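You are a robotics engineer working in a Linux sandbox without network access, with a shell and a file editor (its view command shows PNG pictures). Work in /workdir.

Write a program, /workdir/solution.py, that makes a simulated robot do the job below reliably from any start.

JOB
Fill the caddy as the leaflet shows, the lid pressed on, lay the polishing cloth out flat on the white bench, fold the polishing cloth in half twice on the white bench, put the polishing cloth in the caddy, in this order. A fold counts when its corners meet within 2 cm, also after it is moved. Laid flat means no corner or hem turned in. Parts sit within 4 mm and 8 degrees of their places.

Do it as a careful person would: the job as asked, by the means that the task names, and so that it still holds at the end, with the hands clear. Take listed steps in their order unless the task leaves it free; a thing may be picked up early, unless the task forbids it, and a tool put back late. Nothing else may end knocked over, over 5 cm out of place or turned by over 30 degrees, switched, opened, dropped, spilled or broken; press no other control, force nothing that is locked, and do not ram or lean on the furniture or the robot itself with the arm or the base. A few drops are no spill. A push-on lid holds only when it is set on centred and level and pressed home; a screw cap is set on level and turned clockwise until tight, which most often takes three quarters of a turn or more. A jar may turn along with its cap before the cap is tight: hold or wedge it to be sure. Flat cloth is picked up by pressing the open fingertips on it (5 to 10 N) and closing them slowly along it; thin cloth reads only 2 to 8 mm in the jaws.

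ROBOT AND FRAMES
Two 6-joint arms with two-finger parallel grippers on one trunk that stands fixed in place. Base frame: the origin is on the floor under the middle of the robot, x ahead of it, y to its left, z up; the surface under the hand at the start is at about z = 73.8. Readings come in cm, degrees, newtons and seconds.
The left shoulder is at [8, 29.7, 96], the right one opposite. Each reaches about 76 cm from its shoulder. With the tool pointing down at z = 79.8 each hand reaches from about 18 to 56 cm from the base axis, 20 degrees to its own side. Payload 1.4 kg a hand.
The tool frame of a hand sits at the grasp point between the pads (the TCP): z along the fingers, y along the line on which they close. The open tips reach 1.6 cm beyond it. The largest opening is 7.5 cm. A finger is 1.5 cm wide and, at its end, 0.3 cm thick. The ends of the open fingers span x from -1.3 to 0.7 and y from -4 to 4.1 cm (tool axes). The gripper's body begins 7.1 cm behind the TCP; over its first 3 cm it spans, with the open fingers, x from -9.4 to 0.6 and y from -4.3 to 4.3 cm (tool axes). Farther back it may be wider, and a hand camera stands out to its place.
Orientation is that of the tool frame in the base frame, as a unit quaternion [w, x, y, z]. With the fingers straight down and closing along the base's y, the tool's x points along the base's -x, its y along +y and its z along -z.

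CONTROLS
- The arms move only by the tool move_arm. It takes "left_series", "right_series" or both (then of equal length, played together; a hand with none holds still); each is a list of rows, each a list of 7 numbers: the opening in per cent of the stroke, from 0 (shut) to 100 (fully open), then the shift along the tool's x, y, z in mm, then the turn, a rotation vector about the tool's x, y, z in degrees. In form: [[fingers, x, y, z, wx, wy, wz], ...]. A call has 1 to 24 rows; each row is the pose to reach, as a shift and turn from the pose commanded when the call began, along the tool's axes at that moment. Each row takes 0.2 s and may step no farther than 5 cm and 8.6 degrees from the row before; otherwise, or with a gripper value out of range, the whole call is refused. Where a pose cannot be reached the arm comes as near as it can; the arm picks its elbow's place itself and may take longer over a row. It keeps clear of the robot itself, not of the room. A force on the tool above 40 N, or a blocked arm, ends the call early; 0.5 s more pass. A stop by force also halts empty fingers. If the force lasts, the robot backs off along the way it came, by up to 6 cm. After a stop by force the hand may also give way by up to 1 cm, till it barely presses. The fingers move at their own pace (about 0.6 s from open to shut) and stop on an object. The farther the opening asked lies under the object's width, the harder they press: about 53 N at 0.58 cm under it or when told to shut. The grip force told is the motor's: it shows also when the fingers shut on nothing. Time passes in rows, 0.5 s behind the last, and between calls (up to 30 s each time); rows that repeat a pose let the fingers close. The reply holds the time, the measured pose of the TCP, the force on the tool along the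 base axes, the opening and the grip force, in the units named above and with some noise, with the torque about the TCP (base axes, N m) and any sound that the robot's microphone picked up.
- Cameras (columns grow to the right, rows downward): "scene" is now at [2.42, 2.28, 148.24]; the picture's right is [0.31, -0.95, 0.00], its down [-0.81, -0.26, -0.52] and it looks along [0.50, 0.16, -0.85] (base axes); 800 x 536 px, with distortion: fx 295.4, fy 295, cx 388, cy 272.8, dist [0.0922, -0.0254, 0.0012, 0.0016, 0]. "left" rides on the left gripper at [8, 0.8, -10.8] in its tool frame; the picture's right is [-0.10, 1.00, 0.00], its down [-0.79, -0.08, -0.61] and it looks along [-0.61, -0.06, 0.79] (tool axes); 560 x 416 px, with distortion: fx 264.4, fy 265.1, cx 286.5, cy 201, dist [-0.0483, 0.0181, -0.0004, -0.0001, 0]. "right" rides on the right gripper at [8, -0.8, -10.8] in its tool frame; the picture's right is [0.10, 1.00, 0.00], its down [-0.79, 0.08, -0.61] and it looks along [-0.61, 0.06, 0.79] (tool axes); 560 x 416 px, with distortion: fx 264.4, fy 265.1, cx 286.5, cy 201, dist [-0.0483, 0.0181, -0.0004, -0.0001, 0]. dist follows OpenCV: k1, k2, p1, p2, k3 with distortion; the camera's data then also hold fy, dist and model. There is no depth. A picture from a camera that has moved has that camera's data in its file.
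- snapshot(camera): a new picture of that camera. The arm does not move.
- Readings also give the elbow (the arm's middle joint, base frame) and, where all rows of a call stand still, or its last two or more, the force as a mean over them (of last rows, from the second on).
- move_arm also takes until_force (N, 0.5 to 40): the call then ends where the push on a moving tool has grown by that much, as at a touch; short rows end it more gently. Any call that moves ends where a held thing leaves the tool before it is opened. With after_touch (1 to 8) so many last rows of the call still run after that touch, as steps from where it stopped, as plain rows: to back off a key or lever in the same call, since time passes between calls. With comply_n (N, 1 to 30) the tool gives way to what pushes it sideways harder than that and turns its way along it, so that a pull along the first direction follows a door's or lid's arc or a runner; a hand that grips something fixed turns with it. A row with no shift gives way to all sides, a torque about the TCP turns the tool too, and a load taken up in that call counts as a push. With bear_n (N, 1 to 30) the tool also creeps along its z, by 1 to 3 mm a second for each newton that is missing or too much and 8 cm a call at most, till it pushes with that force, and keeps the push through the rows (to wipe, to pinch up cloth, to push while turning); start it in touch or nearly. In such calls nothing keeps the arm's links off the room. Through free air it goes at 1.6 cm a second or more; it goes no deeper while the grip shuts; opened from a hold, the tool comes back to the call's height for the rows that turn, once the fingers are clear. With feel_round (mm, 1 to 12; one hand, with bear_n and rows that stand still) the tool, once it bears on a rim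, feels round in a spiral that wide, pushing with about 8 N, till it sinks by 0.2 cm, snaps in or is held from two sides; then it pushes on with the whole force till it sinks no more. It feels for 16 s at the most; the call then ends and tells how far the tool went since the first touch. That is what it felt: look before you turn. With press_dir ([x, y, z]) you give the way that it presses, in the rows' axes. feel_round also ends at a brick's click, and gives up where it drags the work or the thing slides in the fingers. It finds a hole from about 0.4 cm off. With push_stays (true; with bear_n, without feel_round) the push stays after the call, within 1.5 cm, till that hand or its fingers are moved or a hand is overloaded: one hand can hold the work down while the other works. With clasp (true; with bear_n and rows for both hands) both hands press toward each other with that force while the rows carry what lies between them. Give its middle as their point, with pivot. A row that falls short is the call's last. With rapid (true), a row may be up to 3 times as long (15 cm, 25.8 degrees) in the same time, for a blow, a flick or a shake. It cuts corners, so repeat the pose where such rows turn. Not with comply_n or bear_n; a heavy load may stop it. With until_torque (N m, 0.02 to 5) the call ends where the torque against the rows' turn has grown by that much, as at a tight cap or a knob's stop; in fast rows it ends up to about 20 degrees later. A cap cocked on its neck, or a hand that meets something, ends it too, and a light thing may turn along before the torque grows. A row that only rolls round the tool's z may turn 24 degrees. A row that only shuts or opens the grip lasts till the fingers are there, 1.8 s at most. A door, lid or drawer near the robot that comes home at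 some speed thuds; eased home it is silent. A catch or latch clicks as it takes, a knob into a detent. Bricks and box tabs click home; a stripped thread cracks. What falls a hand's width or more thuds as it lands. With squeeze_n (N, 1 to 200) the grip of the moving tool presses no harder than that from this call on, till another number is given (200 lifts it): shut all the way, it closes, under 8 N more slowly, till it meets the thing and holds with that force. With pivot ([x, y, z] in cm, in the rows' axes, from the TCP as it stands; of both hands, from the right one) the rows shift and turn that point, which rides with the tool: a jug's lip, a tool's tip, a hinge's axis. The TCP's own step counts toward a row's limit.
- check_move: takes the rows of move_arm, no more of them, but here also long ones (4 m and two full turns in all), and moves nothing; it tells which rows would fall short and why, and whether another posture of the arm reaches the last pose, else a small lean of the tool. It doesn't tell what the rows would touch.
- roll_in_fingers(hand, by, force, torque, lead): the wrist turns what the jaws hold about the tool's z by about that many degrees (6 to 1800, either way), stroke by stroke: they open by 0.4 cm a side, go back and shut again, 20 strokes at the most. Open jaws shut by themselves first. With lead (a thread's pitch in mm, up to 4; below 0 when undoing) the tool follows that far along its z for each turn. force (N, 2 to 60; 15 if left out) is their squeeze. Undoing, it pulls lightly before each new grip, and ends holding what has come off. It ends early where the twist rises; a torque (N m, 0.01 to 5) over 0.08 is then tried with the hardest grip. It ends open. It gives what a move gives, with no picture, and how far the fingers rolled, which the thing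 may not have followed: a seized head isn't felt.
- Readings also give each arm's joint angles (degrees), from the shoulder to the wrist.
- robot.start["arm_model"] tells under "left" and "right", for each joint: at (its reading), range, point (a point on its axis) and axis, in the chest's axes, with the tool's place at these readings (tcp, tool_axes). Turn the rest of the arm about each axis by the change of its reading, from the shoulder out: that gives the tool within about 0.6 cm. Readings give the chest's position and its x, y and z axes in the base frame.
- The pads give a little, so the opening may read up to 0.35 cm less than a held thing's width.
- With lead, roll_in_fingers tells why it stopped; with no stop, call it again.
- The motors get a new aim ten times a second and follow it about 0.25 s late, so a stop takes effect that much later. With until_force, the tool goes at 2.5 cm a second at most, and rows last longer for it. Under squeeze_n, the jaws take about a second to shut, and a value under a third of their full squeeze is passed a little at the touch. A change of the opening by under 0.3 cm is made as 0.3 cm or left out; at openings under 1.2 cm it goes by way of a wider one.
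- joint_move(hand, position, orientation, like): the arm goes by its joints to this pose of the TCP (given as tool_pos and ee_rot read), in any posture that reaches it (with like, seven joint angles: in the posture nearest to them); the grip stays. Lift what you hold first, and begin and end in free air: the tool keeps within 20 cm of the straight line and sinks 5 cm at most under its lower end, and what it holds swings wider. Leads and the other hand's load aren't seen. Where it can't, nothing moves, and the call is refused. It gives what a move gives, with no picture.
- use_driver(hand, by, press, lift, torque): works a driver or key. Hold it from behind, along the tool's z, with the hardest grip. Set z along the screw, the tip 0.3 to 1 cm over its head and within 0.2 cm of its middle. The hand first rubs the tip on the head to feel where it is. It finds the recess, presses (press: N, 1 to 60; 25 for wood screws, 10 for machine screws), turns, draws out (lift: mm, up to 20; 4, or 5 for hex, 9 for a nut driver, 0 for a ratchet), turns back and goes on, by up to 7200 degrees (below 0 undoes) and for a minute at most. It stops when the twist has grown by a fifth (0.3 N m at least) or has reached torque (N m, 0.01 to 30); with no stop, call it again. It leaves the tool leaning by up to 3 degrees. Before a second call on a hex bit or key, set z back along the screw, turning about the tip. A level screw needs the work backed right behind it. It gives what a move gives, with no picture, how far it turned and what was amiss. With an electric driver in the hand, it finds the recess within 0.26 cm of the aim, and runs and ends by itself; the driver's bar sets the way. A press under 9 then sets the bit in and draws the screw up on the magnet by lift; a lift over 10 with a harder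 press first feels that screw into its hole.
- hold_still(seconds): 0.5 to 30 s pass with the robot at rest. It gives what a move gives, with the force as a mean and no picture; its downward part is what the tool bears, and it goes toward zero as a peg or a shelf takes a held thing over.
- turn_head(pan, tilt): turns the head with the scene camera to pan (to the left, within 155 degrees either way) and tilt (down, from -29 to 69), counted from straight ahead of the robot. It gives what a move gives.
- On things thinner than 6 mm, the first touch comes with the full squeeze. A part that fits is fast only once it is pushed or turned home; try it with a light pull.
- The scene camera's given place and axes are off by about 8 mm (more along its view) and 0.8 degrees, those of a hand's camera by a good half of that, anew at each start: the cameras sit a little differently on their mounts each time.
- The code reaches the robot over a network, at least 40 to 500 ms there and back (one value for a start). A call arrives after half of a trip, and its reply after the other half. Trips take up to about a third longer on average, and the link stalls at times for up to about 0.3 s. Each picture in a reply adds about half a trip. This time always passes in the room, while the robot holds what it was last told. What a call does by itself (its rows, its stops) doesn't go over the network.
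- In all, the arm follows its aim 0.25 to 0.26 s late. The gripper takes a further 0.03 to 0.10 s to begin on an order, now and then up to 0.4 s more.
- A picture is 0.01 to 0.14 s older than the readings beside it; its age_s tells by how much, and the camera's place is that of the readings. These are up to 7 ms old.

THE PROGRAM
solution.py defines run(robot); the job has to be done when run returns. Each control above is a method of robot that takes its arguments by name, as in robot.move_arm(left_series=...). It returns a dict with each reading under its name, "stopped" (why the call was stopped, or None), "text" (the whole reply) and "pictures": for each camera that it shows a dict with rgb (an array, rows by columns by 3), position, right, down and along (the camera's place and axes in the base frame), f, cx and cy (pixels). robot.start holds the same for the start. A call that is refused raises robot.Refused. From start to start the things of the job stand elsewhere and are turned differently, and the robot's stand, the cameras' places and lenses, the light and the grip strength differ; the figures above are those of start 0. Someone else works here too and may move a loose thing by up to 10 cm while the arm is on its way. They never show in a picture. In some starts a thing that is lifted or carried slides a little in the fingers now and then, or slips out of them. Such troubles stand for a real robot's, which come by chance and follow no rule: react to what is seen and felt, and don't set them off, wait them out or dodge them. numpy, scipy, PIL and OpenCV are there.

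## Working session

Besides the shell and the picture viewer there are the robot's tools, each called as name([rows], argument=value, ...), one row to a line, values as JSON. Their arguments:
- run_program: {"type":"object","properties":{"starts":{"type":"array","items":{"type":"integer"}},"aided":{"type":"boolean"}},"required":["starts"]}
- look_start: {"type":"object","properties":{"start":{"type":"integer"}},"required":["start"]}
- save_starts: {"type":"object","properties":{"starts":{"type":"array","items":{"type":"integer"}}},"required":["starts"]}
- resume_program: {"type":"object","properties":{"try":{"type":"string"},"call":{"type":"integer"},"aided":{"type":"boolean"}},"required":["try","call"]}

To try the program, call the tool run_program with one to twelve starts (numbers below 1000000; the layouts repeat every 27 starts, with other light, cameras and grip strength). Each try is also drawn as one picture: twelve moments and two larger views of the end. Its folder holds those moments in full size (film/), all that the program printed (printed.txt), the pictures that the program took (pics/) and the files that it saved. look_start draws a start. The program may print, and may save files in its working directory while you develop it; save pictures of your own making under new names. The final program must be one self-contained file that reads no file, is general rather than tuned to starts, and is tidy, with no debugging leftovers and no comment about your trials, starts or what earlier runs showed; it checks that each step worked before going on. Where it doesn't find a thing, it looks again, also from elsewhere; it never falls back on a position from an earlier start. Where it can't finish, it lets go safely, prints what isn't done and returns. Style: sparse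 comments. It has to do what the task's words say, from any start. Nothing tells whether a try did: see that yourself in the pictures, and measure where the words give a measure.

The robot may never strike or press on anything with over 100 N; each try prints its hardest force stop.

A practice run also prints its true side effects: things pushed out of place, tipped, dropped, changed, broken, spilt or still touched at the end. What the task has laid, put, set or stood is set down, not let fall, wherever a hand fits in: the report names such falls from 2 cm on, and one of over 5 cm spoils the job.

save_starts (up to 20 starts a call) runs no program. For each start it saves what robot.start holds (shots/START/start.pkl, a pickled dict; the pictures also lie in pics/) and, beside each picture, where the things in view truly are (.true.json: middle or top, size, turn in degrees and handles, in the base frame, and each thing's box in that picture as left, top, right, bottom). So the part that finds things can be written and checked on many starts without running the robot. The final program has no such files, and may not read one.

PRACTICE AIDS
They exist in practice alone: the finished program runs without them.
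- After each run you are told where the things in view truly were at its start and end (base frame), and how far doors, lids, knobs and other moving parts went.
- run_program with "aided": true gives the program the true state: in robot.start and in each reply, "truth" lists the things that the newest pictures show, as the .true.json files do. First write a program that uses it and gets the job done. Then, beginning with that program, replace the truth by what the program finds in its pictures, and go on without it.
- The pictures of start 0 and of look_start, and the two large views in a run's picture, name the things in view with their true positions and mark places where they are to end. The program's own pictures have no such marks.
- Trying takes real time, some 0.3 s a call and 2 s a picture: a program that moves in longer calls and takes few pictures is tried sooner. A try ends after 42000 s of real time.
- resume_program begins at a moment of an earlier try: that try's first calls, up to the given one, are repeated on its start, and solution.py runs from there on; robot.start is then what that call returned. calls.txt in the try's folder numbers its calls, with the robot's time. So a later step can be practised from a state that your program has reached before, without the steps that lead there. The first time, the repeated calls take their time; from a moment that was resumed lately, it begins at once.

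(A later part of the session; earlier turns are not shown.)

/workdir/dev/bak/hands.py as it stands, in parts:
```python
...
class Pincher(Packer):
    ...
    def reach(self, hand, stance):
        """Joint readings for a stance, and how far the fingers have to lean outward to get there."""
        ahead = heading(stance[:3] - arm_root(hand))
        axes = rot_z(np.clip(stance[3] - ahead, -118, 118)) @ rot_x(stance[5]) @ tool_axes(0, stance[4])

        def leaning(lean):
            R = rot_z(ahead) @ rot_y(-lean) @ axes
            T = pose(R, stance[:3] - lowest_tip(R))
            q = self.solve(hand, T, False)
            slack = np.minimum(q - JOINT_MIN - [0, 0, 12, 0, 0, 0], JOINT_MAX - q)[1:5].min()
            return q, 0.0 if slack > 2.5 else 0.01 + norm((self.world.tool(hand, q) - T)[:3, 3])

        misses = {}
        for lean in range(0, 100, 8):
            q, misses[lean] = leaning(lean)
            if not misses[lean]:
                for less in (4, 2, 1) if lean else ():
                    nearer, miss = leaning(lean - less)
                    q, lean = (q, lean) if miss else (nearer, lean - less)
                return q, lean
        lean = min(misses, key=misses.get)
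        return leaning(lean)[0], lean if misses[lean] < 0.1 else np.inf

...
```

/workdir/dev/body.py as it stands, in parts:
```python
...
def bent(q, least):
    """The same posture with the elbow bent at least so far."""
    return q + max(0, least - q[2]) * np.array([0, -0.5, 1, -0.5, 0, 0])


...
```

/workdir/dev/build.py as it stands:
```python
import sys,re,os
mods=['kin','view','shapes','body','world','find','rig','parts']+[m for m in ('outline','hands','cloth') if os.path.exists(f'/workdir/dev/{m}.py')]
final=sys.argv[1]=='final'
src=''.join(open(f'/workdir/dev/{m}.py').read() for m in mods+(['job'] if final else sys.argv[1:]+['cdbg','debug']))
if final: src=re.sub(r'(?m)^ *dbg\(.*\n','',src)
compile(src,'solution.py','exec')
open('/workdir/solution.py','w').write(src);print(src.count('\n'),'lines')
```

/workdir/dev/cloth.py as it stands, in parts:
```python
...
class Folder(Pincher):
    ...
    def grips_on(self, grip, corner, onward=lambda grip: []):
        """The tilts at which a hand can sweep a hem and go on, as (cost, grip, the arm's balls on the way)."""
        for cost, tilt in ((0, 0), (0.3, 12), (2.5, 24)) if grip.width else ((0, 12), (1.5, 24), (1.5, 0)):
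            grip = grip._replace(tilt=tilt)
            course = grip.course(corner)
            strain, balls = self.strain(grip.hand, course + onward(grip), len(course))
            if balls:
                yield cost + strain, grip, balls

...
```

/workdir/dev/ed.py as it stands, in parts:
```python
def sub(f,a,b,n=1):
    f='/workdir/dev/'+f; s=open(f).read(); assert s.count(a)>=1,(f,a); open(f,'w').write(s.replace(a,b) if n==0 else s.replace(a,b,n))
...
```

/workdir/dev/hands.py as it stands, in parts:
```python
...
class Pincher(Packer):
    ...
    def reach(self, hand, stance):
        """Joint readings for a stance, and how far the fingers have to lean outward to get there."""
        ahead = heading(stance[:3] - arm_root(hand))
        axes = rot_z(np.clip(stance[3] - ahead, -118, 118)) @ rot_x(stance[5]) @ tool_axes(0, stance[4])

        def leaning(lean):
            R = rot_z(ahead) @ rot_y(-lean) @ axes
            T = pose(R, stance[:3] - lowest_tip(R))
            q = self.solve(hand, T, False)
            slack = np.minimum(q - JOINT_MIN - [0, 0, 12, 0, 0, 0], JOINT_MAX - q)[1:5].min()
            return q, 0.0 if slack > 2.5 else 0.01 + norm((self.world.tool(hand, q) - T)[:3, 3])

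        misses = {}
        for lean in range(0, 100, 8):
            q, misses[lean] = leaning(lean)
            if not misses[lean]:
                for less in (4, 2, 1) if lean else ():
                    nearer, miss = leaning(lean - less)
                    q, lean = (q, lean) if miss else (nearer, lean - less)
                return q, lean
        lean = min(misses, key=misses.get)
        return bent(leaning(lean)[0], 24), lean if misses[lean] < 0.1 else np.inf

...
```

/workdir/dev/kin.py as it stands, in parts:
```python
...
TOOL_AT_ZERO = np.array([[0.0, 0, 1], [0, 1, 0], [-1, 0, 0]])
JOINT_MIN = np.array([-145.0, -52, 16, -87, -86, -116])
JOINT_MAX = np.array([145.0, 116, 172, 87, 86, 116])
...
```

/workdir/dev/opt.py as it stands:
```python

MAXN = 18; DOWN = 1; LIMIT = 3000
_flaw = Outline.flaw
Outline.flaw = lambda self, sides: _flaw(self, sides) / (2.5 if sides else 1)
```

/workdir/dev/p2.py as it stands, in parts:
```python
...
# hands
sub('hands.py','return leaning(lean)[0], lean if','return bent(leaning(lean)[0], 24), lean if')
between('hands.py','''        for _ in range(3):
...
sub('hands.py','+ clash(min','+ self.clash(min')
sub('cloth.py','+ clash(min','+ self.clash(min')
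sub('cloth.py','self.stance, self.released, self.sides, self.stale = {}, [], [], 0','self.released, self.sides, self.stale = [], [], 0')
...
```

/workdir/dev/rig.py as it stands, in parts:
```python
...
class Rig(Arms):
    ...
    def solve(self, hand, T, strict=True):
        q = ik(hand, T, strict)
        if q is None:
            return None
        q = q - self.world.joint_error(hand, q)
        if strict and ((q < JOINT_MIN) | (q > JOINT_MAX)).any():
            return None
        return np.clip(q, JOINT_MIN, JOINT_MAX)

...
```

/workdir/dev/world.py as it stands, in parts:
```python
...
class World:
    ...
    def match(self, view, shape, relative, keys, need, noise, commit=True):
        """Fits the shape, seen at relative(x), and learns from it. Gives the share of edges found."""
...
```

View /workdir/v/a.png

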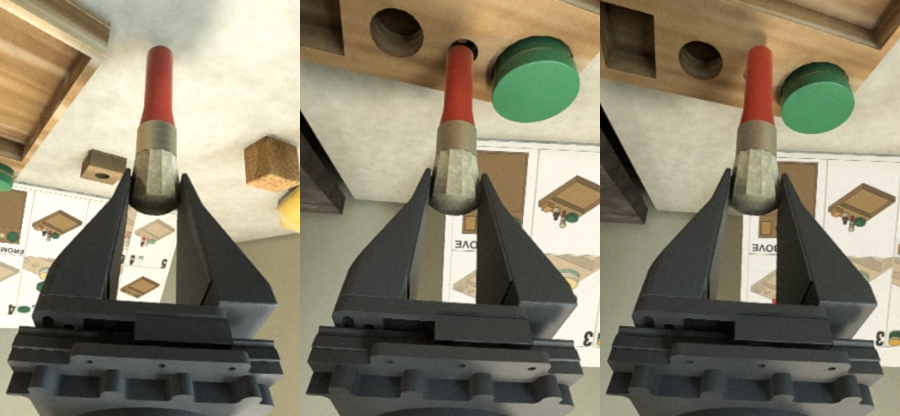

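```bash
cd /workdir/dev; cat > p3.py <<'E'
from ed import *
sub('kin.py','[-145.0, -52, 16,','[-145.0, -52, 27,')
sub('rig.py','        return np.clip(q, JOINT_MIN, JOINT_MAX)','        return np.clip(bent(q, JOINT_MIN[2]), JOINT_MIN, JOINT_MAX)')
sub('hands.py','return bent(leaning(lean)[0], 24), lean if','return leaning(lean)[0], lean if')
sub('hands.py','q - JOINT_MIN - [0, 0, 12, 0, 0, 0],','q - JOINT_MIN,')
sub('cloth.py','((0, 0), (0.3, 12), (2.5, 24))','((0, 0), (0.3, 12), (1.8, 24))')
E
python p3.py; sed -i 's/LIMIT = 3000/LIMIT = 4200/' opt.py; cat t31.py | cut -c1-200; (timeout 500 python t31.py 0 3 8 > /tmp/a.txt &  timeout 500 python t31.py 1 4 13 > /tmp/b.txt; wait); cat /tmp/a.txt /tmp/b.txt | cut -c1-220
```

```text
from t6 import *
import lib
exec(open('cdbg.py').read())
def lay(s):
    for k in range(6):
        if os.path.exists(f'/workdir/shots/{s+27*k}/start.pkl'):
            r=fake(s+27*k)
            if 'caddy' in r.world.on: break
    r.__class__=Folder;r.heap=r.heap[:0]
    for n in PARTS: r.world.put(n,r.seat(n),on='caddy')
    return r
def chain_plan(r,S):
    c,*p=r.plan_first(square_hems(S,CLOTH_SIDE));out=' F1 %.1f '%c
    if c>1e9: return out
    out+=_plan(p);M={g.hand:m for g,_,m in p[0]};side=-M['left'].inward
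    c,*p=r.plan_second(hems_of(np.array([M['left'].at(0,FOLDED),M['right'].at(0,FOLDED),M['right'].point,M['left'].point])),side);out+=' |F2 %.1f '%c
    if c>1e9: return out
    out+=_plan(p);m=p[2];loose=Corner(m.at(FOLDED,0),-m.along,m.inward) if m.along@side>0 else m
    c,*p=r.plan_stow(loose)
    if c>5:
        b,*sh=r.plan_shove(loose);out+=' |%.1f shove %.1f'%(c,b)
        if b+1<c:
            out+=' %s %d %s'%(sh[0][0],sh[2],(sh[1][-1]-sh[1][0])[:2].astype(int));loose=loose.swung(sh[2],sh[1][0,:3]).shifted((sh[1][-1]-sh[1][0])[:3]);c,*p=r.plan_stow(loose)
    return out+' |stow %.1f '%c+(_plan(p) if c<1e9 else '')
if __name__=='__main__':
  for s in map(int,sys.argv[1:]):
    r=lay(s);t=time.time();lib.dbg=lambda k,*a:k=='site' and globals().update(SC=a[1]);S=r.site=r.find_site()
    print(s,'%.1f'%SC,S[:2,3].astype(int),round(heading(S[:3,0])),'%.0fs'%(time.time()-t),chain_plan(r,S),'%.0fs'%(time.time()-t),flush=True)Traceback (most recent call last):
  File "/workdir/dev/t31.py", line 27, in <module>
    r=lay(s);t=time.time();lib.dbg=lambda k,*a:k=='site' and globals().update(SC=a[1]);S=r.site=r.find_site()
                                                                                                ~~~~~~~~~~~^^
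  File "/workdir/dev/cloth.py", line 112, in find_site
    cost += share * misses(site @ pose(rot_z(turn), [shift, -turn / 3, 0])) if cost < best[0] else 0
                    ~~~~~~^^^^^^^^^^^^^^^^^^^^^^^^^^^^^^^^^^^^^^^^^^^^^^^^^
  File "/workdir/dev/cloth.py", line 104, in misses
    return sum(next(self.grips_on(SINGLE._replace(hand=hand), corner), [12])[0] for hand, corner in near)
  File "/workdir/dev/cloth.py", line 104, in <genexpr>
    return sum(next(self.grips_on(SINGLE._replace(hand=hand), corner), [12])[0] for hand, corner in near)
               ~~~~^^^^^^^^^^^^^^^^^^^^^^^^^^^^^^^^^^^^^^^^^^^^^^^^^^^^^^^^^
  File "/workdir/dev/cloth.py", line 361, in grips_on
    strain, balls = self.strain(grip.hand, course + onward(grip), len(course))
                    ~~~~~~~~~~~^^^^^^^^^^^^^^^^^^^^^^^^^^^^^^^^^^^^^^^^^^^^^^^
  File "/workdir/dev/hands.py", line 147, in strain
    return (cost + 6 * max(0, 1 + self.wary / 2 - room), [arm_balls(hand, q) for q in qs]) if room > 0.2 else (np.inf, None)
                                  ^^^^^^^^^
AttributeError: 'Folder' object has no attribute 'wary'. Did you mean: 'way'?
Traceback (most recent call last):
  File "/workdir/dev/t31.py", line 27, in <module>
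    r=lay(s);t=time.time();lib.dbg=lambda k,*a:k=='site' and globals().update(SC=a[1]);S=r.site=r.find_site()
                                                                                                ~~~~~~~~~~~^^
  File "/workdir/dev/cloth.py", line 112, in find_site
    cost += share * misses(site @ pose(rot_z(turn), [shift, -turn / 3, 0])) if cost < best[0] else 0
                    ~~~~~~^^^^^^^^^^^^^^^^^^^^^^^^^^^^^^^^^^^^^^^^^^^^^^^^^
  File "/workdir/dev/cloth.py", line 104, in misses
    return sum(next(self.grips_on(SINGLE._replace(hand=hand), corner), [12])[0] for hand, corner in near)
  File "/workdir/dev/cloth.py", line 104, in <genexpr>
    return sum(next(self.grips_on(SINGLE._replace(hand=hand), corner), [12])[0] for hand, corner in near)
               ~~~~^^^^^^^^^^^^^^^^^^^^^^^^^^^^^^^^^^^^^^^^^^^^^^^^^^^^^^^^^
  File "/workdir/dev/cloth.py", line 361, in grips_on
    strain, balls = self.strain(grip.hand, course + onward(grip), len(course))
                    ~~~~~~~~~~~^^^^^^^^^^^^^^^^^^^^^^^^^^^^^^^^^^^^^^^^^^^^^^^
  File "/workdir/dev/hands.py", line 147, in strain
    return (cost + 6 * max(0, 1 + self.wary / 2 - room), [arm_balls(hand, q) for q in qs]) if room > 0.2 else (np.inf, None)
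                                  ^^^^^^^^^
AttributeError: 'Folder' object has no attribute 'wary'. Did you mean: 'way'?
```

```bash
cd /workdir/dev; sed -i 's/r.__class__=Folder;/r.__class__=Folder;r.wary=0;/' t31.py; (timeout 500 python t31.py 0 3 8 > /tmp/a.txt 2>&1 &  timeout 500 python t31.py 1 4 13 > /tmp/b.txt 2>&1; wait); cat /tmp/a.txt /tmp/b.txt | cut -c1-220 | tail -12
```

```text
0 15.4 [44 26] -1 8s  F1 6.8 l t12 r t24 tow 12 |F2 0.5 l t12 a10 at [34 41] in -91 pin t46 |inf shove 3.2 l -53 [-4 -4] |stow 2.2 r t24 a0 at [35  5] in 125 pin t46 15s
3 3.6 [47 14] -6 23s  F1 3.1 l t12 r t24 tow 16 |F2 1.6 l t12 a10 at [34 30] in -96 pin t24 |inf shove 3.3 l -55 [0 0] |stow 2.2 r t12 a0 at [36 -2] in 118 pin t46 41s
8 3.3 [46 13] -8 21s  F1 3.5 l t24 r t12 tow 12 |F2 2.0 l t24 a10 at [38 29] in -98 pin t24 |inf shove 2.1 l -82 [0 0] |stow 1.2 r t0 a0 at [34 -1] in 89 pin t46 33s
1 4.6 [47 17] -5 6s  F1 2.2 l t12 r t24 tow 16 |F2 0.7 l t12 a10 at [34 34] in -95 pin t24 |inf shove 2.9 l -88 [ 4 -8] |stow 1.3 r t0 a0 at [35 -3] in 86 pin t46 21s
4 3.7 [47 11] -15 37s  F1 3.1 l t24 r t12 tow 16 |F2 0.9 l t12 a10 at [36 29] in -105 pin t24 |stow 3.2 r t24 a0 at [43 -3] in 165 pin t46 39s
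13 7.8 [45 20] 0 14s  F1 3.6 l t12 r t24 tow 12 |F2 1.4 l t12 a10 at [35 35] in -90 pin t35 |inf shove 2.8 l -57 [-4  0] |stow 2.2 r t24 a0 at [36  2] in 122 pin t46 20s
```

```bash
cd /workdir/dev; python build.py job opt; python -m pyflakes /workdir/solution.py 2>&1 | head
```

```text
3034 lines
python3.13: No module named pyflakes
```

run_program(starts=[135,136,138,139,140,141,142,143,145,147,148,149], aided=true)

```text
start 135: the program ran to its end; ended at 947 s after 467 calls; force stops 0; side effects: none; picture: runs/116_start135/film.png
truly, at the start (base frame, cm): caddy middle [46.2, -12.1, 74.8], turned -82.0 degrees; beeswax tin middle [56.1, 29.7, 75.5], turned 144.0 degrees; round wax brush middle [44.3, 9.9, 78.8], turned -113.0 degrees; small oil flask middle [62.3, 19.0, 77.5], turned -163.0 degrees; cork block middle [32.2, 19.9, 75.7], turned 8.0 degrees; tin lid middle [47.4, 19.7, 73.9], turned -8.0 degrees; polishing cloth middle [40.2, 47.3, 75.4], its own corners [[43.9, 43.3, 73.4], [48.3, 48.9, 75.1], [37.1, 49.9, 78.2], [27.5, 44.0, 73.4]], 22% lying open; white bench top [57.0, 19.7, 73.3], turned -81.0 degrees; caddy top [42.2, -12.6, 73.9], turned -82.0 degrees; brush stand middle [52.2, 5.8, 74.5], turned -81.0 degrees
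truly, at the end (base frame, cm): caddy middle [46.2, -12.1, 74.8], turned -82.0 degrees; beeswax tin middle [56.0, -3.6, 76.1], turned 111.0 degrees; round wax brush middle [56.6, -8.7, 79.4], turned -136.0 degrees; small oil flask middle [57.3, -13.0, 78.1], turned -28.0 degrees; cork block middle [57.9, -18.6, 76.3], turned -83.0 degrees; tin lid middle [56.0, -3.6, 78.0], turned -22.0 degrees; polishing cloth middle [42.2, -12.0, 74.5], its own corners [[49.7, -18.7, 74.1], [47.0, -19.8, 74.1], [48.4, -18.9, 74.0], [48.6, -20.1, 74.0]], 27% lying open; white bench top [57.0, 19.7, 73.3], turned -81.0 degrees; caddy top [42.3, -12.6, 73.9], turned -82.0 degrees
tin@41 lid@73 brush@104 flask@150 cork@183 a24 a34 a70 a97 a97 F50 G26 G27 MEET [1.8 1.7] all 2.9 xy 2.9 real 2625s

start 136: the program ran to its end; ended at 939 s after 493 calls; force stops 0; side effects: none; picture: runs/116_start136/film.png
truly, at the start (base frame, cm): caddy middle [57.6, -25.3, 75.7], turned 84.0 degrees; beeswax tin middle [39.9, 17.4, 76.4], turned 6.0 degrees; round wax brush middle [66.3, 0.0, 79.7], turned 35.0 degrees; small oil flask middle [38.0, -6.7, 78.3], turned 163.0 degrees; cork block middle [42.2, 6.4, 76.6], turned 29.0 degrees; tin lid middle [54.7, 7.5, 74.7], turned -123.0 degrees; polishing cloth middle [43.7, 34.3, 76.6], its own corners [[47.2, 31.8, 74.3], [53.9, 35.9, 75.9], [45.5, 39.7, 76.1], [31.7, 33.5, 74.3]], 21% lying open; white bench top [63.7, 6.3, 74.2], turned -85.0 degrees; caddy top [61.6, -25.8, 74.8], turned 84.0 degrees; brush stand middle [63.5, -3.5, 75.4], turned -76.0 degrees
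truly, at the end (base frame, cm): caddy middle [58.1, -25.3, 75.7], turned 84.0 degrees; beeswax tin middle [46.5, -31.3, 77.0], turned -60.0 degrees; round wax brush middle [47.1, -26.2, 80.3], turned 10.0 degrees; small oil flask middle [47.7, -21.7, 78.9], turned 177.0 degrees; cork block middle [48.2, -16.5, 77.2], turned 84.0 degrees; tin lid middle [46.5, -31.3, 78.9], turned -159.0 degrees; polishing cloth middle [62.7, -26.5, 75.3], its own corners [[55.5, -19.6, 74.9], [55.0, -21.8, 75.3], [55.4, -19.5, 76.0], [56.2, -19.3, 75.0]], 27% lying open; white bench top [63.7, 6.3, 74.2], turned -85.0 degrees; caddy top [62.1, -25.7, 74.8], turned 84.0 degrees
tin@41 lid@90 brush@146 flask@176 cork@220 a19 224:the cloth wasn't where it had been seen a20 a38 a74 a98 a98 F50 G27 G27 MEET [2.3 1.3] all 2.8 xy 2.8 real 2774s

start 138: the program ran to its end; ended at 1638 s after 659 calls; force stops 1, the hardest at 44 N; side effects: none; picture: runs/116_start138/film.png
truly, at the start (base frame, cm): caddy middle [38.9, -30.1, 76.0], turned -96.0 degrees; beeswax tin middle [38.7, -8.6, 76.7], turned 177.0 degrees; round wax brush middle [37.3, -0.1, 80.0], turned -103.0 degrees; small oil flask middle [54.3, -4.5, 78.7], turned -39.0 degrees; cork block middle [45.6, -13.1, 76.9], turned -171.0 degrees; tin lid middle [63.9, 1.7, 75.1], turned 84.0 degrees; polishing cloth middle [48.8, 32.1, 76.7], its own corners [[54.7, 28.9, 74.6], [58.0, 35.3, 75.5], [48.8, 36.9, 78.8], [39.2, 24.1, 74.7]], 19% lying open; white bench top [60.6, -2.1, 74.5], turned -96.0 degrees; caddy top [34.9, -29.7, 75.1], turned -96.0 degrees; brush stand middle [52.3, -14.2, 75.7], turned -96.0 degrees
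truly, at the end (base frame, cm): caddy middle [38.9, -30.1, 76.0], turned -96.0 degrees; beeswax tin middle [50.3, -24.1, 77.3], turned 174.0 degrees; round wax brush middle [49.8, -29.2, 80.6], turned -140.0 degrees; small oil flask middle [49.4, -33.7, 79.3], turned 125.0 degrees; cork block middle [48.7, -38.9, 77.5], turned 84.0 degrees; tin lid middle [50.3, -24.1, 79.2], turned 78.0 degrees; polishing cloth middle [44.6, 14.1, 74.8], its own corners [[60.4, 27.7, 75.1], [57.8, -1.4, 74.6], [28.7, 1.1, 74.7], [32.9, 29.3, 74.7]], 93% lying open; white bench top [60.6, -2.1, 74.5], turned -96.0 degrees; caddy top [34.9, -29.7, 75.1], turned -96.0 degrees
KeyError: 'enough'
tin@38 lid@64 brush@88 flask@116 cork@140 a20 157:the cloth wasn't where it had been seen a19 a35 a61 a97 a97 344:the cloth's hem wasn't gripped a97 a94 a89 a90 a94 a97 a97 543:the cloth wasn't where it had been seen a97 a98 560:the cloth lies badly for folding a98 a92 a97 a92 real 3872s

start 139: the program ran to its end; ended at 1386 s after 696 calls; force stops 0; side effects: none; picture: runs/116_start139/film.png
truly, at the start (base frame, cm): caddy middle [43.0, -33.7, 74.8], turned -100.0 degrees; beeswax tin middle [32.7, -2.9, 75.5], turned -146.0 degrees; round wax brush middle [33.4, 7.2, 78.8], turned 91.0 degrees; small oil flask middle [59.5, 1.8, 77.4], turned -46.0 degrees; cork block middle [51.6, -3.2, 75.7], turned 156.0 degrees; tin lid middle [61.3, -7.7, 73.8], turned 1.0 degrees; polishing cloth middle [48.0, 27.1, 75.4], its own corners [[50.8, 25.7, 73.4], [57.2, 31.7, 74.9], [47.4, 32.2, 76.5], [33.8, 25.1, 73.4]], 27% lying open; white bench top [59.0, -2.8, 73.3], turned -95.0 degrees; caddy top [39.1, -32.9, 73.9], turned -100.0 degrees; brush stand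 middle [51.0, -15.2, 74.5], turned -95.0 degrees; leaflet middle [77.3, -15.7, 86.6], turned -90.0 degrees
truly, at the end (base frame, cm): caddy middle [43.0, -33.7, 74.8], turned -100.0 degrees; beeswax tin middle [54.8, -28.6, 76.1], turned -117.0 degrees; round wax brush middle [53.9, -33.6, 79.4], turned 29.0 degrees; small oil flask middle [53.1, -38.1, 78.0], turned -27.0 degrees; cork block middle [52.3, -43.5, 76.3], turned 80.0 degrees; tin lid middle [54.8, -28.6, 78.0], turned -21.0 degrees; polishing cloth middle [40.3, -32.4, 74.3], its own corners [[46.0, -40.3, 74.6], [43.7, -39.2, 74.3], [44.4, -41.1, 74.1], [44.5, -40.9, 74.0]], 27% lying open; white bench top [59.0, -2.8, 73.3], turned -95.0 degrees; caddy top [39.1, -32.9, 73.9], turned -100.0 degrees
tin@37 lid@80 brush@106 flask@132 214:the cork didn't go into its pocket cork@255 a29 a60 a97 a97 a99 a99 a96 a96 489:the cloth lies badly for folding a96 a95 a100 a100 F50 G26 G26 MEET [1.7 2. ] all 2.6 xy 2.5 real 3405s

start 140: the program ran to its end; ended at 970 s after 487 calls; force stops 0; side effects: none; picture: runs/116_start140/film.png
truly, at the start (base frame, cm): caddy middle [46.9, -29.2, 75.2], turned 82.0 degrees; beeswax tin middle [41.6, -2.5, 75.9], turned -151.0 degrees; round wax brush middle [53.5, 0.9, 79.2], turned -29.0 degrees; small oil flask middle [60.1, -3.4, 77.9], turned 40.0 degrees; cork block middle [55.1, 19.1, 76.1], turned 135.0 degrees; tin lid middle [64.0, 10.4, 74.3], turned -155.0 degrees; polishing cloth middle [53.1, 28.9, 75.6], its own corners [[57.2, 27.4, 73.8], [61.7, 32.4, 75.6], [50.5, 29.3, 78.0], [43.4, 25.2, 73.8]], 24% lying open; white bench top [62.7, 1.5, 73.7], turned -97.0 degrees; caddy top [50.8, -29.8, 74.3], turned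 82.0 degrees; brush stand middle [54.3, -10.5, 74.9], turned -97.0 degrees
truly, at the end (base frame, cm): caddy middle [46.9, -29.2, 75.2], turned 81.0 degrees; beeswax tin middle [35.1, -34.8, 76.5], turned 171.0 degrees; round wax brush middle [35.9, -29.5, 79.8], turned -67.0 degrees; small oil flask middle [36.5, -25.0, 78.5], turned 2.0 degrees; cork block middle [37.3, -19.8, 76.7], turned 82.0 degrees; tin lid middle [35.1, -34.8, 78.4], turned 117.0 degrees; polishing cloth middle [51.6, -29.4, 74.8], its own corners [[42.9, -34.5, 74.6], [45.0, -35.4, 76.3], [43.0, -34.2, 75.4], [43.2, -34.3, 75.2]], 27% lying open; white bench top [62.7, 1.5, 73.7], turned -97.0 degrees; caddy top [50.8, -29.8, 74.3], turned 81.0 degrees
tin@36 lid@81 brush@103 flask@134 cork@167 a25 221:the cloth wasn't gripped a27 a44 a53 a96 a96 F49 G26 G26 MEET [0.7 2.5] all 2.8 xy 2.3 real 2936s

start 141: the program ran to its end; ended at 1762 s after 895 calls; force stops 0; side effects: none; picture: runs/116_start141/film.png
truly, at the start (base frame, cm): caddy middle [41.1, -39.0, 76.1], turned -96.0 degrees; beeswax tin middle [47.1, -10.5, 76.8], turned -134.0 degrees; round wax brush middle [55.7, -23.1, 80.1], turned -132.0 degrees; small oil flask middle [50.2, 0.3, 78.7], turned -85.0 degrees; cork block middle [42.8, 7.1, 77.0], turned 31.0 degrees; tin lid middle [31.5, -5.5, 75.1], turned 1.0 degrees; polishing cloth middle [41.5, 18.8, 76.6], its own corners [[45.2, 16.0, 74.7], [50.5, 23.3, 74.7], [39.0, 19.3, 80.1], [30.4, 14.9, 74.7]], 26% lying open; white bench top [58.0, -11.7, 74.6], turned -102.0 degrees; caddy top [37.1, -38.6, 75.2], turned -96.0 degrees; brush stand middle [48.6, -23.0, 75.8], turned -102.0 degrees
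truly, at the end (base frame, cm): caddy middle [41.1, -39.0, 76.1], turned -96.0 degrees; beeswax tin middle [52.4, -32.9, 77.4], turned -171.0 degrees; round wax brush middle [52.0, -38.0, 80.7], turned -148.0 degrees; small oil flask middle [51.6, -42.6, 79.3], turned 49.0 degrees; cork block middle [50.9, -47.8, 77.6], turned -96.0 degrees; tin lid middle [52.4, -32.9, 79.3], turned -46.0 degrees; polishing cloth middle [46.8, 7.1, 74.8], its own corners [[63.5, 18.7, 75.8], [36.8, 22.0, 74.7], [29.6, -4.0, 74.8], [58.2, -9.7, 76.1]], 97% lying open; white bench top [58.0, -11.7, 74.6], turned -102.0 degrees; caddy top [37.1, -38.6, 75.2], turned -96.0 degrees
KeyError: 'enough'
tin@39 lid@87 brush@121 flask@158 cork@264 a25 a51 a63 a96 a97 a98 a98 a99 a99 a98 a98 a98 a98 a98 a98 772:the cloth wasn't where it had been seen a96 a96 857:the cloth wasn't gripped a94 a96 real 4046s

start 142: the program ran to its end; ended at 1108 s after 652 calls; force stops 0; side effects: none; picture: runs/116_start142/film.png
truly, at the start (base frame, cm): caddy middle [52.6, -18.3, 75.0], turned -96.0 degrees; beeswax tin middle [61.0, 22.5, 75.7], turned 18.0 degrees; round wax brush middle [63.4, 15.0, 79.0], turned 146.0 degrees; small oil flask middle [53.5, 8.0, 77.6], turned -13.0 degrees; cork block middle [45.1, 14.5, 75.9], turned -10.0 degrees; tin lid middle [53.1, 30.2, 74.0], turned -84.0 degrees; polishing cloth middle [38.9, 42.1, 75.8], its own corners [[42.2, 38.3, 73.5], [48.1, 46.9, 74.3], [40.6, 46.5, 77.8], [27.1, 41.1, 73.6]], 20% lying open; white bench top [60.2, 15.0, 73.5], turned -82.0 degrees; caddy top [48.6, -17.9, 74.0], turned -96.0 degrees; brush stand middle [55.3, 1.1, 74.7], turned -82.0 degrees
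truly, at the end (base frame, cm): caddy middle [52.6, -18.3, 75.0], turned -96.0 degrees; beeswax tin middle [64.0, -12.3, 76.3], turned -27.0 degrees; round wax brush middle [63.5, -17.4, 79.6], turned 90.0 degrees; small oil flask middle [63.1, -22.0, 78.2], turned 0.0 degrees; cork block middle [62.6, -27.3, 76.5], turned -97.0 degrees; tin lid middle [64.0, -12.3, 78.1], turned -145.0 degrees; polishing cloth middle [49.5, -17.0, 74.7], its own corners [[41.3, -23.1, 76.2], [42.9, -24.4, 75.7], [41.5, -22.1, 74.3], [41.8, -22.3, 75.1]], 27% lying open; white bench top [60.2, 15.0, 73.5], turned -82.0 degrees; caddy top [48.6, -17.9, 74.0], turned -96.0 degrees
tin@67 lid@120 brush@200 flask@231 cork@262 a21 a36 a52 a35 a54 a94 a98 a98 F50 G27 G27 MEET [2.1 0.9] all 3.0 xy 2.7 real 3231s

start 143: the program ran to its end; ended at 1196 s after 582 calls; force stops 0; side effects: none; picture: runs/116_start143/film.png
truly, at the start (base frame, cm): caddy middle [43.3, -35.8, 74.7], turned 95.0 degrees; beeswax tin middle [40.4, -9.2, 75.4], turned -154.0 degrees; round wax brush middle [62.6, -11.0, 78.7], turned -18.0 degrees; small oil flask middle [43.5, -20.6, 77.3], turned 171.0 degrees; cork block middle [62.1, 7.3, 75.6], turned 7.0 degrees; tin lid middle [54.2, 1.4, 73.7], turned 74.0 degrees; polishing cloth middle [45.7, 29.8, 75.2], its own corners [[49.3, 26.7, 73.3], [53.8, 34.4, 76.3], [46.0, 34.9, 74.4], [32.7, 26.7, 73.3]], 24% lying open; white bench top [60.1, -1.3, 73.2], turned -88.0 degrees; caddy top [47.2, -35.4, 73.8], turned 95.0 degrees; brush stand middle [53.6, -14.5, 74.4], turned -88.0 degrees
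truly, at the end (base frame, cm): caddy middle [43.3, -35.8, 74.7], turned 96.0 degrees; beeswax tin middle [33.3, -44.0, 76.0], turned 151.0 degrees; round wax brush middle [32.7, -38.8, 79.3], turned -83.0 degrees; small oil flask middle [32.2, -34.4, 77.9], turned -145.0 degrees; cork block middle [31.7, -29.1, 76.2], turned -84.0 degrees; tin lid middle [33.3, -44.0, 77.9], turned 10.0 degrees; polishing cloth middle [47.0, -35.1, 74.3], its own corners [[39.8, -41.6, 75.3], [41.9, -41.0, 75.0], [41.5, -43.5, 76.0], [41.0, -41.5, 73.9]], 28% lying open; white bench top [60.1, -1.3, 73.2], turned -88.0 degrees; caddy top [47.2, -35.4, 73.8], turned 96.0 degrees
tin@35 lid@58 brush@78 flask@100 cork@125 a24 a64 a60 a76 a94 a90 a94 393:the cloth wasn't where it had been seen a94 a98 a98 F50 G27 G27 MEET [1.8 2.7] all 2.9 xy 2.5 real 3368s

start 145: the program ran to its end; ended at 1266 s after 592 calls; force stops 0; side effects: none; picture: runs/116_start145/film.png
truly, at the start (base frame, cm): caddy middle [35.4, -41.9, 76.4], turned -95.0 degrees; beeswax tin middle [28.3, -11.1, 77.1], turned 23.0 degrees; round wax brush middle [54.3, -28.4, 80.4], turned 10.0 degrees; small oil flask middle [38.3, -20.0, 79.0], turned -179.0 degrees; cork block middle [50.9, 3.9, 77.3], turned -42.0 degrees; tin lid middle [56.5, -14.5, 75.4], turned 1.0 degrees; polishing cloth middle [53.4, 14.1, 77.0], its own corners [[56.1, 9.4, 75.0], [63.0, 7.8, 76.6], [54.3, 16.6, 81.2], [40.9, 18.4, 75.0]], 23% lying open; white bench top [57.3, -14.6, 74.9], turned -105.0 degrees; caddy top [31.4, -41.6, 75.5], turned -95.0 degrees; brush stand middle [47.3, -25.4, 76.1], turned -105.0 degrees
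truly, at the end (base frame, cm): caddy middle [35.4, -41.9, 76.4], turned -95.0 degrees; beeswax tin middle [46.9, -35.8, 77.7], turned -22.0 degrees; round wax brush middle [46.3, -40.9, 81.0], turned -6.0 degrees; small oil flask middle [46.0, -45.4, 79.6], turned 100.0 degrees; cork block middle [45.4, -50.8, 77.9], turned -95.0 degrees; tin lid middle [46.9, -35.8, 79.6], turned -24.0 degrees; polishing cloth middle [31.8, -41.4, 76.0], its own corners [[38.1, -49.8, 75.8], [37.8, -49.0, 76.3], [37.1, -49.4, 76.4], [37.2, -46.6, 75.8]], 26% lying open; white bench top [57.3, -14.6, 74.9], turned -105.0 degrees; caddy top [31.4, -41.5, 75.5], turned -95.0 degrees
tin@55 lid@81 brush@122 flask@142 cork@164 a23 a50 a74 a86 a89 a97 a98 393:the left arm has no free way a98 427:the left hand didn't get to the cloth a98 a98 F50 G25 G25 MEET [1.  2.9] all 3.3 xy 3.3 real 3408s

start 147: the program ran to its end; ended at 1054 s after 574 calls; force stops 0; side effects: none; picture: runs/116_start147/film.png
truly, at the start (base frame, cm): caddy middle [54.9, -23.7, 75.3], turned -92.0 degrees; beeswax tin middle [47.8, -2.1, 76.0], turned 151.0 degrees; round wax brush middle [65.9, 7.0, 79.3], turned -70.0 degrees; small oil flask middle [36.9, 10.6, 78.0], turned -22.0 degrees; cork block middle [43.4, 9.9, 76.2], turned -169.0 degrees; tin lid middle [62.6, 24.2, 74.4], turned 97.0 degrees; polishing cloth middle [47.9, 31.0, 75.7], its own corners [[51.7, 28.7, 73.9], [55.8, 34.8, 75.7], [45.5, 33.2, 79.1], [35.4, 24.7, 73.9]], 26% lying open; white bench top [65.2, 10.0, 73.8], turned -83.0 degrees; caddy top [50.9, -23.6, 74.4], turned -92.0 degrees; brush stand middle [60.0, -3.8, 75.0], turned -83.0 degrees
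truly, at the end (base frame, cm): caddy middle [54.9, -23.7, 75.3], turned -92.0 degrees; beeswax tin middle [66.1, -17.1, 76.6], turned 129.0 degrees; round wax brush middle [65.8, -22.2, 79.9], turned -121.0 degrees; small oil flask middle [65.7, -26.7, 78.6], turned -23.0 degrees; cork block middle [65.3, -32.2, 76.8], turned 87.0 degrees; tin lid middle [66.1, -17.1, 78.5], turned 46.0 degrees; polishing cloth middle [51.4, -23.1, 74.9], its own corners [[44.2, -29.8, 75.3], [45.5, -30.8, 75.5], [43.4, -29.2, 75.1], [44.0, -29.6, 75.2]], 27% lying open; white bench top [65.2, 10.0, 73.8], turned -83.0 degrees; caddy top [50.9, -23.6, 74.4], turned -92.0 degrees
here it had been seen a62 246:the cloth wasn't where it had been seen a62 250:the cloth wasn't where it had been seen a62 254:the cloth wasn't where it had been seen a62 258:the cloth wasn't where it had been seen a62 262:the cloth wasn't where it had been seen a62 268:the cloth wasn't where it had been seen a62 a55 391:the cloth wasn't gripped a60 a97 a97 F50 G26 G26 MEET [1.7 0.7] all 2.7 xy 2.6 real 2986s

start 148: the program ran to its end; ended at 1413 s after 605 calls; force stops 0; side effects: none; picture: runs/116_start148/film.png
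truly, at the start (base frame, cm): caddy middle [46.6, -20.2, 74.8], turned -76.0 degrees; beeswax tin middle [49.7, 26.5, 75.5], turned -121.0 degrees; round wax brush middle [31.2, -4.3, 78.8], turned 30.0 degrees; small oil flask middle [47.0, 7.0, 77.5], turned -4.0 degrees; cork block middle [35.0, 3.6, 75.7], turned 107.0 degrees; tin lid middle [38.8, 22.8, 73.9], turned -49.0 degrees; polishing cloth middle [34.1, 40.9, 75.3], its own corners [[38.1, 38.1, 73.4], [41.9, 45.0, 75.5], [31.1, 41.5, 78.7], [23.0, 36.2, 73.4]], 21% lying open; white bench top [56.2, 13.3, 73.4], turned -80.0 degrees; caddy top [42.7, -21.1, 73.9], turned -76.0 degrees; brush stand middle [51.7, -0.7, 74.5], turned -80.0 degrees
truly, at the end (base frame, cm): caddy middle [46.5, -20.2, 74.8], turned -76.0 degrees; beeswax tin middle [55.2, -10.6, 76.1], turned -155.0 degrees; round wax brush middle [57.0, -15.7, 79.5], turned -6.0 degrees; small oil flask middle [57.7, -20.0, 78.1], turned 30.0 degrees; cork block middle [58.8, -25.3, 76.3], turned 104.0 degrees; tin lid middle [55.2, -10.6, 78.0], turned -84.0 degrees; polishing cloth middle [40.5, 19.9, 73.5], its own corners [[55.4, 6.0, 73.4], [26.3, 5.4, 73.4], [26.3, 34.1, 73.8], [54.5, 35.0, 73.9]], 98% lying open; white bench top [56.2, 13.3, 73.4], turned -80.0 degrees; caddy top [42.7, -21.2, 73.9], turned -76.0 degrees
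KeyError: 'enough'
tin@43 lid@86 brush@110 120:the flask has slipped flask@146 cork@166 a23 a37 a51 a75 a95 365:the cloth wasn't gripped a92 a98 a98 432:the cloth lies badly for folding a98 a98 a98 479:the cloth lies badly for folding a98 a97 a97 526:the cloth lies badly for folding a98 a97 a98 572:the cloth lies badly for folding a98 a98 real 3675s

start 149: the program ran to its end; ended at 1926 s after 900 calls; force stops 0; side effects: wk cloth is still touched; picture: runs/116_start149/film.png
truly, at the start (base frame, cm): caddy middle [50.2, -36.1, 76.1], turned -97.0 degrees; beeswax tin middle [51.2, 0.6, 76.8], turned 15.0 degrees; round wax brush middle [64.7, -13.8, 80.1], turned -127.0 degrees; small oil flask middle [34.9, -18.2, 78.7], turned 148.0 degrees; cork block middle [42.6, -12.4, 77.0], turned 74.0 degrees; tin lid middle [37.1, 2.1, 75.1], turned -96.0 degrees; polishing cloth middle [47.1, 21.7, 76.9], its own corners [[51.0, 19.1, 74.7], [58.5, 24.7, 77.2], [47.0, 27.3, 74.7], [37.0, 15.6, 74.7]], 21% lying open; white bench top [63.0, -1.7, 74.6], turned -94.0 degrees; caddy top [46.2, -35.6, 75.2], turned -97.0 degrees; brush stand middle [55.2, -14.1, 75.8], turned -94.0 degrees
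truly, at the end (base frame, cm): caddy middle [50.2, -36.1, 76.1], turned -97.0 degrees; round wax brush middle [61.1, -35.4, 80.7], turned -159.0 degrees; small oil flask middle [60.7, -39.8, 79.3], turned 10.0 degrees; cork block middle [59.9, -45.2, 77.6], turned 83.0 degrees; tin lid middle [61.7, -30.2, 79.3], turned -144.0 degrees; polishing cloth middle [44.4, 12.6, 74.9], its own corners [[54.3, 24.9, 75.8], [53.8, 25.0, 76.5], [46.4, -2.6, 76.8], [47.4, -2.7, 76.1]], 49% lying open; white bench top [63.0, -1.7, 74.6], turned -94.0 degrees; brush stand middle [55.2, -14.1, 75.8], turned -94.0 degrees; leaflet middle [82.5, -2.6, 87.9], turned -95.0 degrees
KeyError: 'time'
tin@41 lid@70 brush@98 flask@160 cork@185 a20 a56 a99 a99 346:the cloth's hem wasn't gripped a99 a98 a99 F50 526:the cloth's hem wasn't gripped F50 a52 a55 a99 a99 726:the cloth's hem wasn't gripped a99 a97 a97 F51 real 4201s
```

```bash
cd /workdir/dev; cat > t50.py <<'E'
# corner offsets after each stage, relative to the mate corners
import sys,re,glob,numpy as np
np.set_printoptions(precision=1,suppress=True,linewidth=200)
for d in sorted(glob.glob('/workdir/runs/%03d_*'%int(sys.argv[1]))):
    L=[l.strip() for l in open(d+'/log.txt')];k=[i for i,l in enumerate(L) if ' FOLD ' in l and ' tow ' in l]
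    if not k or not any('CLOTH 2' in l for l in L[k[-1]:]): continue
    print('==',d.split('start')[1])
    for l in L[k[-1]:]:
        l=l.split(' ',2)[2]
        if re.match(sys.argv[2],l): print(re.sub(r'area.*open \S+','',l).replace('MEET','M')[:170])
E
python t50.py 116 'T . (down|off)|FOLD [0-9]'
```

```text
== 135
FOLD 9.06 l t12 r t24 tow 12
T l down 0.17 tip [3.3 1.9 2.4] b -3 l 0 0[-0.4 1.6 0.1] 3[-0.7 2.9 3.1]
T l off 6.33 tip [3.4 -0.1 9.0] b 0 l 0 0[-0.4 1.6 0.1] 3[-1.0 2.5 0.2] M [1.1 1.6] all 30.0 xy 30.0
FOLD 0.55 l t12 a10 at [32 42] in -87 pin t46
T l down 0.28 tip [9.7 2.5 2.4] b 40 l 0 0[14.2 1.2 3.3] 1[12.4 -0.5 0.8] 2[13.4 0.7 1.2] 3[13.3 0.7 4.0]
T l off 4.51 tip [10.0 0.5 9.4] b 0 l 0 0[14.7 0.6 0.6] 1[12.6 -0.5 0.1] 2[13.6 0.7 0.3] 3[13.8 -0.9 0.3] M [1.9 1.6] all 2.5 xy 2.4
FOLD 2.55 r t24 a0 at [38  2] in 132 pin t46
T r down 0.38 tip [3.3 3.3 2.9] b 45 l 0 0[1.2 1.5 6.2] 1[0.5 3.6 4.0] 2[1.2 2.5 4.8] 3[-0.0 2.6 5.8]
T r off 3.99 tip [2.1 2.1 9.8] b 0 l 0 0[0.3 0.4 0.8] 1[-0.5 3.2 0.8] 2[0.2 1.7 0.7] 3[-1.0 1.7 0.7] M [1.8 1.7] all 2.9 xy 2.9
== 136
FOLD 2.90 l t12 r t24 tow 16
T l down 0.21 tip [2.8 2.5 1.7] b -3 l 0 1[1.0 0.8 1.2] 2[0.2 1.0 2.3]
T l off 6.32 tip [2.7 0.3 8.8] b 0 l 0 1[0.9 0.5 1.0] 2[-0.3 0.4 0.9] M [0.7 1.2] all 29.4 xy 29.4
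FOLD 4.93 l t0 a10 at [34 36] in -90 pin t35
T l down 0.29 tip [10.1 2.4 2.7] b 20 l 0 0[14.3 -0.1 0.1] 1[14.6 2.3 2.4] 2[14.9 1.6 3.9] 3[14.0 0.3 0.5]
T l off 5.48 tip [9.9 0.8 9.2] b 0 l 0 0[14.3 -0.2 0.1] 1[14.9 2.0 1.0] 2[14.7 0.2 2.1] 3[14.0 0.2 0.3] M [0.5 2.1] all 2.4 xy 2.3
FOLD 3.96 r t0 a0 at [37 -1] in 16 pin t46
T r down 0.46 tip [3.7 3.4 3.5] b -45 l 0 0[1.0 2.4 4.0] 1[0.4 4.5 4.6] 2[1.2 2.8 6.1] 3[1.7 2.8 5.2]
T r off 3.97 tip [2.0 1.9 9.9] b 0 l 13 0[0.0 1.8 0.7] 1[-0.2 4.0 1.1] 2[-0.1 1.7 1.8] 3[0.7 1.4 0.8] M [2.3 1.3] all 2.8 xy 2.8
== 139
FOLD 2.77 l t12 r t24 tow 16
T l down 0.23 tip [2.7 1.8 2.2] b -3 l 0 0[0.2 0.1 1.0] 1[0.9 3.7 1.6]
T l off 6.32 tip [2.6 0.5 8.6] b 0 l 0 0[0.1 -0.1 0.8] 1[0.5 1.6 2.1] M [2.1 3. ] all 29.4 xy 29.4
FOLD 1.60 l t12 a10 at [41 30] in -105 pin t24
T l down 0.27 tip [10.1 2.5 2.8] b 28 l 0 0[14.7 1.7 3.2] 1[14.1 0.9 2.8] 2[14.2 0.1 0.4] 3[14.2 1.1 0.1]
T l off 5.15 tip [9.8 0.8 9.0] b 0 l 0 0[14.4 1.4 1.3] 1[13.9 0.4 0.7] 2[14.3 0.2 0.1] 3[14.2 1.0 0.1] M [1.2 0.8] all 1.7 xy 1.2
FOLD 2.64 r t12 a0 at [36 -2] in 117 pin t46
T r down 0.51 tip [3.5 3.0 4.0] b 41 l 0 0[2.5 0.1 7.3] 1[2.7 2.6 5.0] 2[1.5 2.1 6.1] 3[1.8 2.2 5.7]
T r off 4.02 tip [2.2 2.0 9.4] b 0 l 0 0[1.3 -1.0 1.3] 1[1.9 1.4 1.0] 2[0.2 0.4 0.8] 3[0.4 0.3 0.7] M [1.7 2. ] all 2.6 xy 2.5
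== 140
FOLD 4.05 l t12 r t24 tow 16
T l down 0.18 tip [2.5 1.9 2.2] b -3 l 0 1[0.2 -0.1 0.1] 2[-0.0 1.6 3.2]
T l off 6.30 tip [2.7 0.4 8.8] b 0 l 0 1[-0.1 -0.3 0.1] 2[-0.3 0.6 0.5] M [1.6 1. ] all 29.3 xy 29.3
FOLD 1.36 l t0 a10 at [39 35] in -104 pin t24
T l down 0.29 tip [9.9 2.4 2.4] b 32 l 0 0[14.9 0.4 0.3] 1[14.9 2.9 3.9] 2[14.3 1.3 4.0] 3[13.8 1.0 1.4]
T l off 4.93 tip [9.7 0.8 9.1] b 0 l 0 0[14.9 -0.0 0.1] 1[14.9 2.1 2.6] 2[14.3 0.2 2.0] 3[14.0 0.6 1.3] M [1.6 2.1] all 3.3 xy 2.2
FOLD 1.81 r t0 a0 at [34 -1] in 93 pin t46
T r down 0.50 tip [3.1 3.4 2.9] b 45 l 0 0[0.9 2.7 4.9] 1[2.6 1.4 5.4] 2[1.2 2.6 5.3] 3[1.3 2.6 5.0]
T r off 4.00 tip [2.1 2.1 10.0] b 0 l 0 0[0.0 1.4 0.9] 1[2.2 0.8 2.6] 2[0.1 1.7 1.7] 3[0.3 1.6 1.5] M [0.7 2.5] all 2.8 xy 2.3
== 142
FOLD 3.89 l t12 r t24 tow 16
T l down 0.20 tip [3.1 1.9 2.1] b -3 l 0 0[-0.4 0.7 2.1] 1[1.1 -0.1 1.4]
T l off 6.30 tip [3.0 0.7 8.6] b 0 l 0 0[-0.4 0.3 0.2] 1[1.0 -0.6 0.5] M [1.7 3.1] all 30.4 xy 30.4
FOLD 0.54 l t12 a10 at [36 39] in -94 pin t35
T l down 0.29 tip [9.9 2.5 2.5] b 40 l 0 0[14.9 1.7 3.8] 1[15.6 2.8 2.6] 2[13.5 0.1 0.0] 3[14.1 1.5 0.9]
T l off 4.50 tip [10.0 0.7 9.3] b 0 l 0 0[15.1 0.6 1.5] 1[15.9 2.5 1.0] 2[13.5 0.1 0.0] 3[14.2 1.3 0.6] M [2.1 1.6] all 3.5 xy 3.4
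FOLD 0.58 r t12 a0 at [36  0] in 125 pin t46
T r down 0.43 tip [3.4 3.2 2.9] b 45 l 0 0[1.2 2.5 5.9] 1[2.9 1.1 5.8] 2[0.6 2.7 2.6] 3[1.6 3.1 4.8]
T r off 4.03 tip [2.0 2.1 10.0] b 0 l 0 0[0.4 1.4 2.7] 1[2.1 0.2 2.2] 2[0.5 2.4 0.8] 3[0.8 2.2 1.6] M [2.1 0.9] all 3.0 xy 2.7
== 143
FOLD 3.50 l t12 r t24 tow 12
T l down 0.23 tip [2.6 1.6 2.2] b -3 l 0 1[1.3 2.3 1.2] 2[0.3 0.1 0.1]
T l off 6.38 tip [2.8 0.6 9.0] b 0 l 0 1[1.4 0.5 1.6] 2[0.3 0.0 0.1] M [2.9 1.9] all 29.8 xy 29.7
FOLD 2.41 l t24 a10 at [39 29] in -99 pin t24
T l down 0.26 tip [10.0 2.2 2.7] b 36 l 0 0[13.5 -0.2 1.4] 1[13.2 1.9 1.8] 2[14.8 2.2 3.3] 3[12.3 2.0 0.1]
T l off 4.70 tip [9.6 0.7 9.2] b 0 l 0 0[13.8 -0.1 0.2] 1[13.1 1.7 0.5] 2[15.0 1.7 1.6] 3[12.3 1.9 0.1] M [2.5 2.2] all 3.1 xy 2.8
FOLD 0.33 r t0 a0 at [35 -2] in 99 pin t46
T r down 0.46 tip [3.0 3.5 3.1] b 45 l 0 0[-0.0 2.8 5.2] 1[2.0 3.0 4.3] 2[1.8 0.6 6.3] 3[1.2 3.1 3.0]
T r off 3.97 tip [2.3 2.2 10.3] b 0 l 0 0[-0.8 1.8 2.1] 1[1.3 2.2 1.8] 2[0.7 -0.3 2.8] 3[0.4 1.8 0.7] M [1.8 2.7] all 2.9 xy 2.5
== 145
FOLD 17.26 l t24 r t24 tow 16
T l down 0.19 tip [3.8 1.8 2.2] b -3 l 0 1[0.5 -1.0 1.2] 2[1.2 0.7 2.9]
T l off 6.38 tip [3.9 0.2 8.3] b 0 l 0 1[0.4 -1.2 0.9] 2[1.0 -1.0 1.4] M [3.8 0.8] all 29.4 xy 29.4
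FOLD 8.77 l t24 a10 at [40 20] in -108 pin t35
T l down 0.29 tip [10.0 2.4 2.8] b 20 l 1 0[15.5 -0.3 0.2] 1[14.7 0.7 3.2] 2[14.2 0.3 2.8] 3[14.0 2.9 0.3]
T l off 5.47 tip [9.9 0.9 9.1] b 0 l 0 0[15.5 -0.3 0.1] 1[14.9 0.3 2.3] 2[14.3 -0.1 1.5] 3[14.0 2.8 0.3] M [2.4 3.1] all 3.4 xy 3.4
FOLD 7.52 r t12 a0 at [ 40 -14] in 133 pin t46
T r down 0.53 tip [3.3 3.1 3.1] b 33 l 0 0[1.3 2.0 5.7] 1[1.9 1.4 6.2] 2[1.6 2.0 5.7] 3[3.7 1.8 3.4]
T r off 4.03 tip [2.1 2.2 9.5] b 0 l 0 0[-0.4 -0.2 0.9] 1[0.3 0.2 1.4] 2[-0.1 0.9 1.5] 3[2.7 1.0 0.9] M [1.  2.9] all 3.3 xy 3.3
== 147
FOLD 5.15 l t12 r t24 tow 16
T l down 0.18 tip [2.5 1.9 2.1] b -3 l 0 0[-0.0 0.5 2.9] 1[0.9 -1.5 0.2]
T l off 6.35 tip [2.8 0.5 8.6] b 0 l 0 0[-0.1 -0.8 0.5] 1[0.8 -1.5 0.1] M [1.1 0.5] all 29.2 xy 29.2
FOLD 4.44 l t24 a10 at [35 31] in -86 pin t24
T l down 0.28 tip [9.8 2.4 2.7] b 28 l 0 0[14.9 1.5 4.0] 1[15.6 2.2 3.5] 2[14.8 0.3 0.7] 3[14.8 0.5 1.1]
T l off 5.13 tip [10.1 0.7 9.1] b 0 l 0 0[14.9 0.1 1.0] 1[15.9 1.5 1.2] 2[14.8 0.3 0.7] 3[15.0 0.4 0.8] M [1.7 0.3] all 1.8 xy 1.7
FOLD 0.70 r t12 a0 at [41 -2] in 107 pin t46
T r down 0.46 tip [3.2 3.4 2.9] b 45 l 0 0[1.4 2.2 5.6] 1[2.6 0.9 5.8] 2[0.4 4.3 4.1] 3[1.4 2.4 5.2]
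T r off 3.96 tip [2.1 2.2 9.9] b 0 l 0 0[0.6 0.9 1.5] 1[1.9 -0.1 1.7] 2[-0.2 1.5 1.3] 3[0.4 1.1 1.4] M [1.7 0.7] all 2.7 xy 2.6
```

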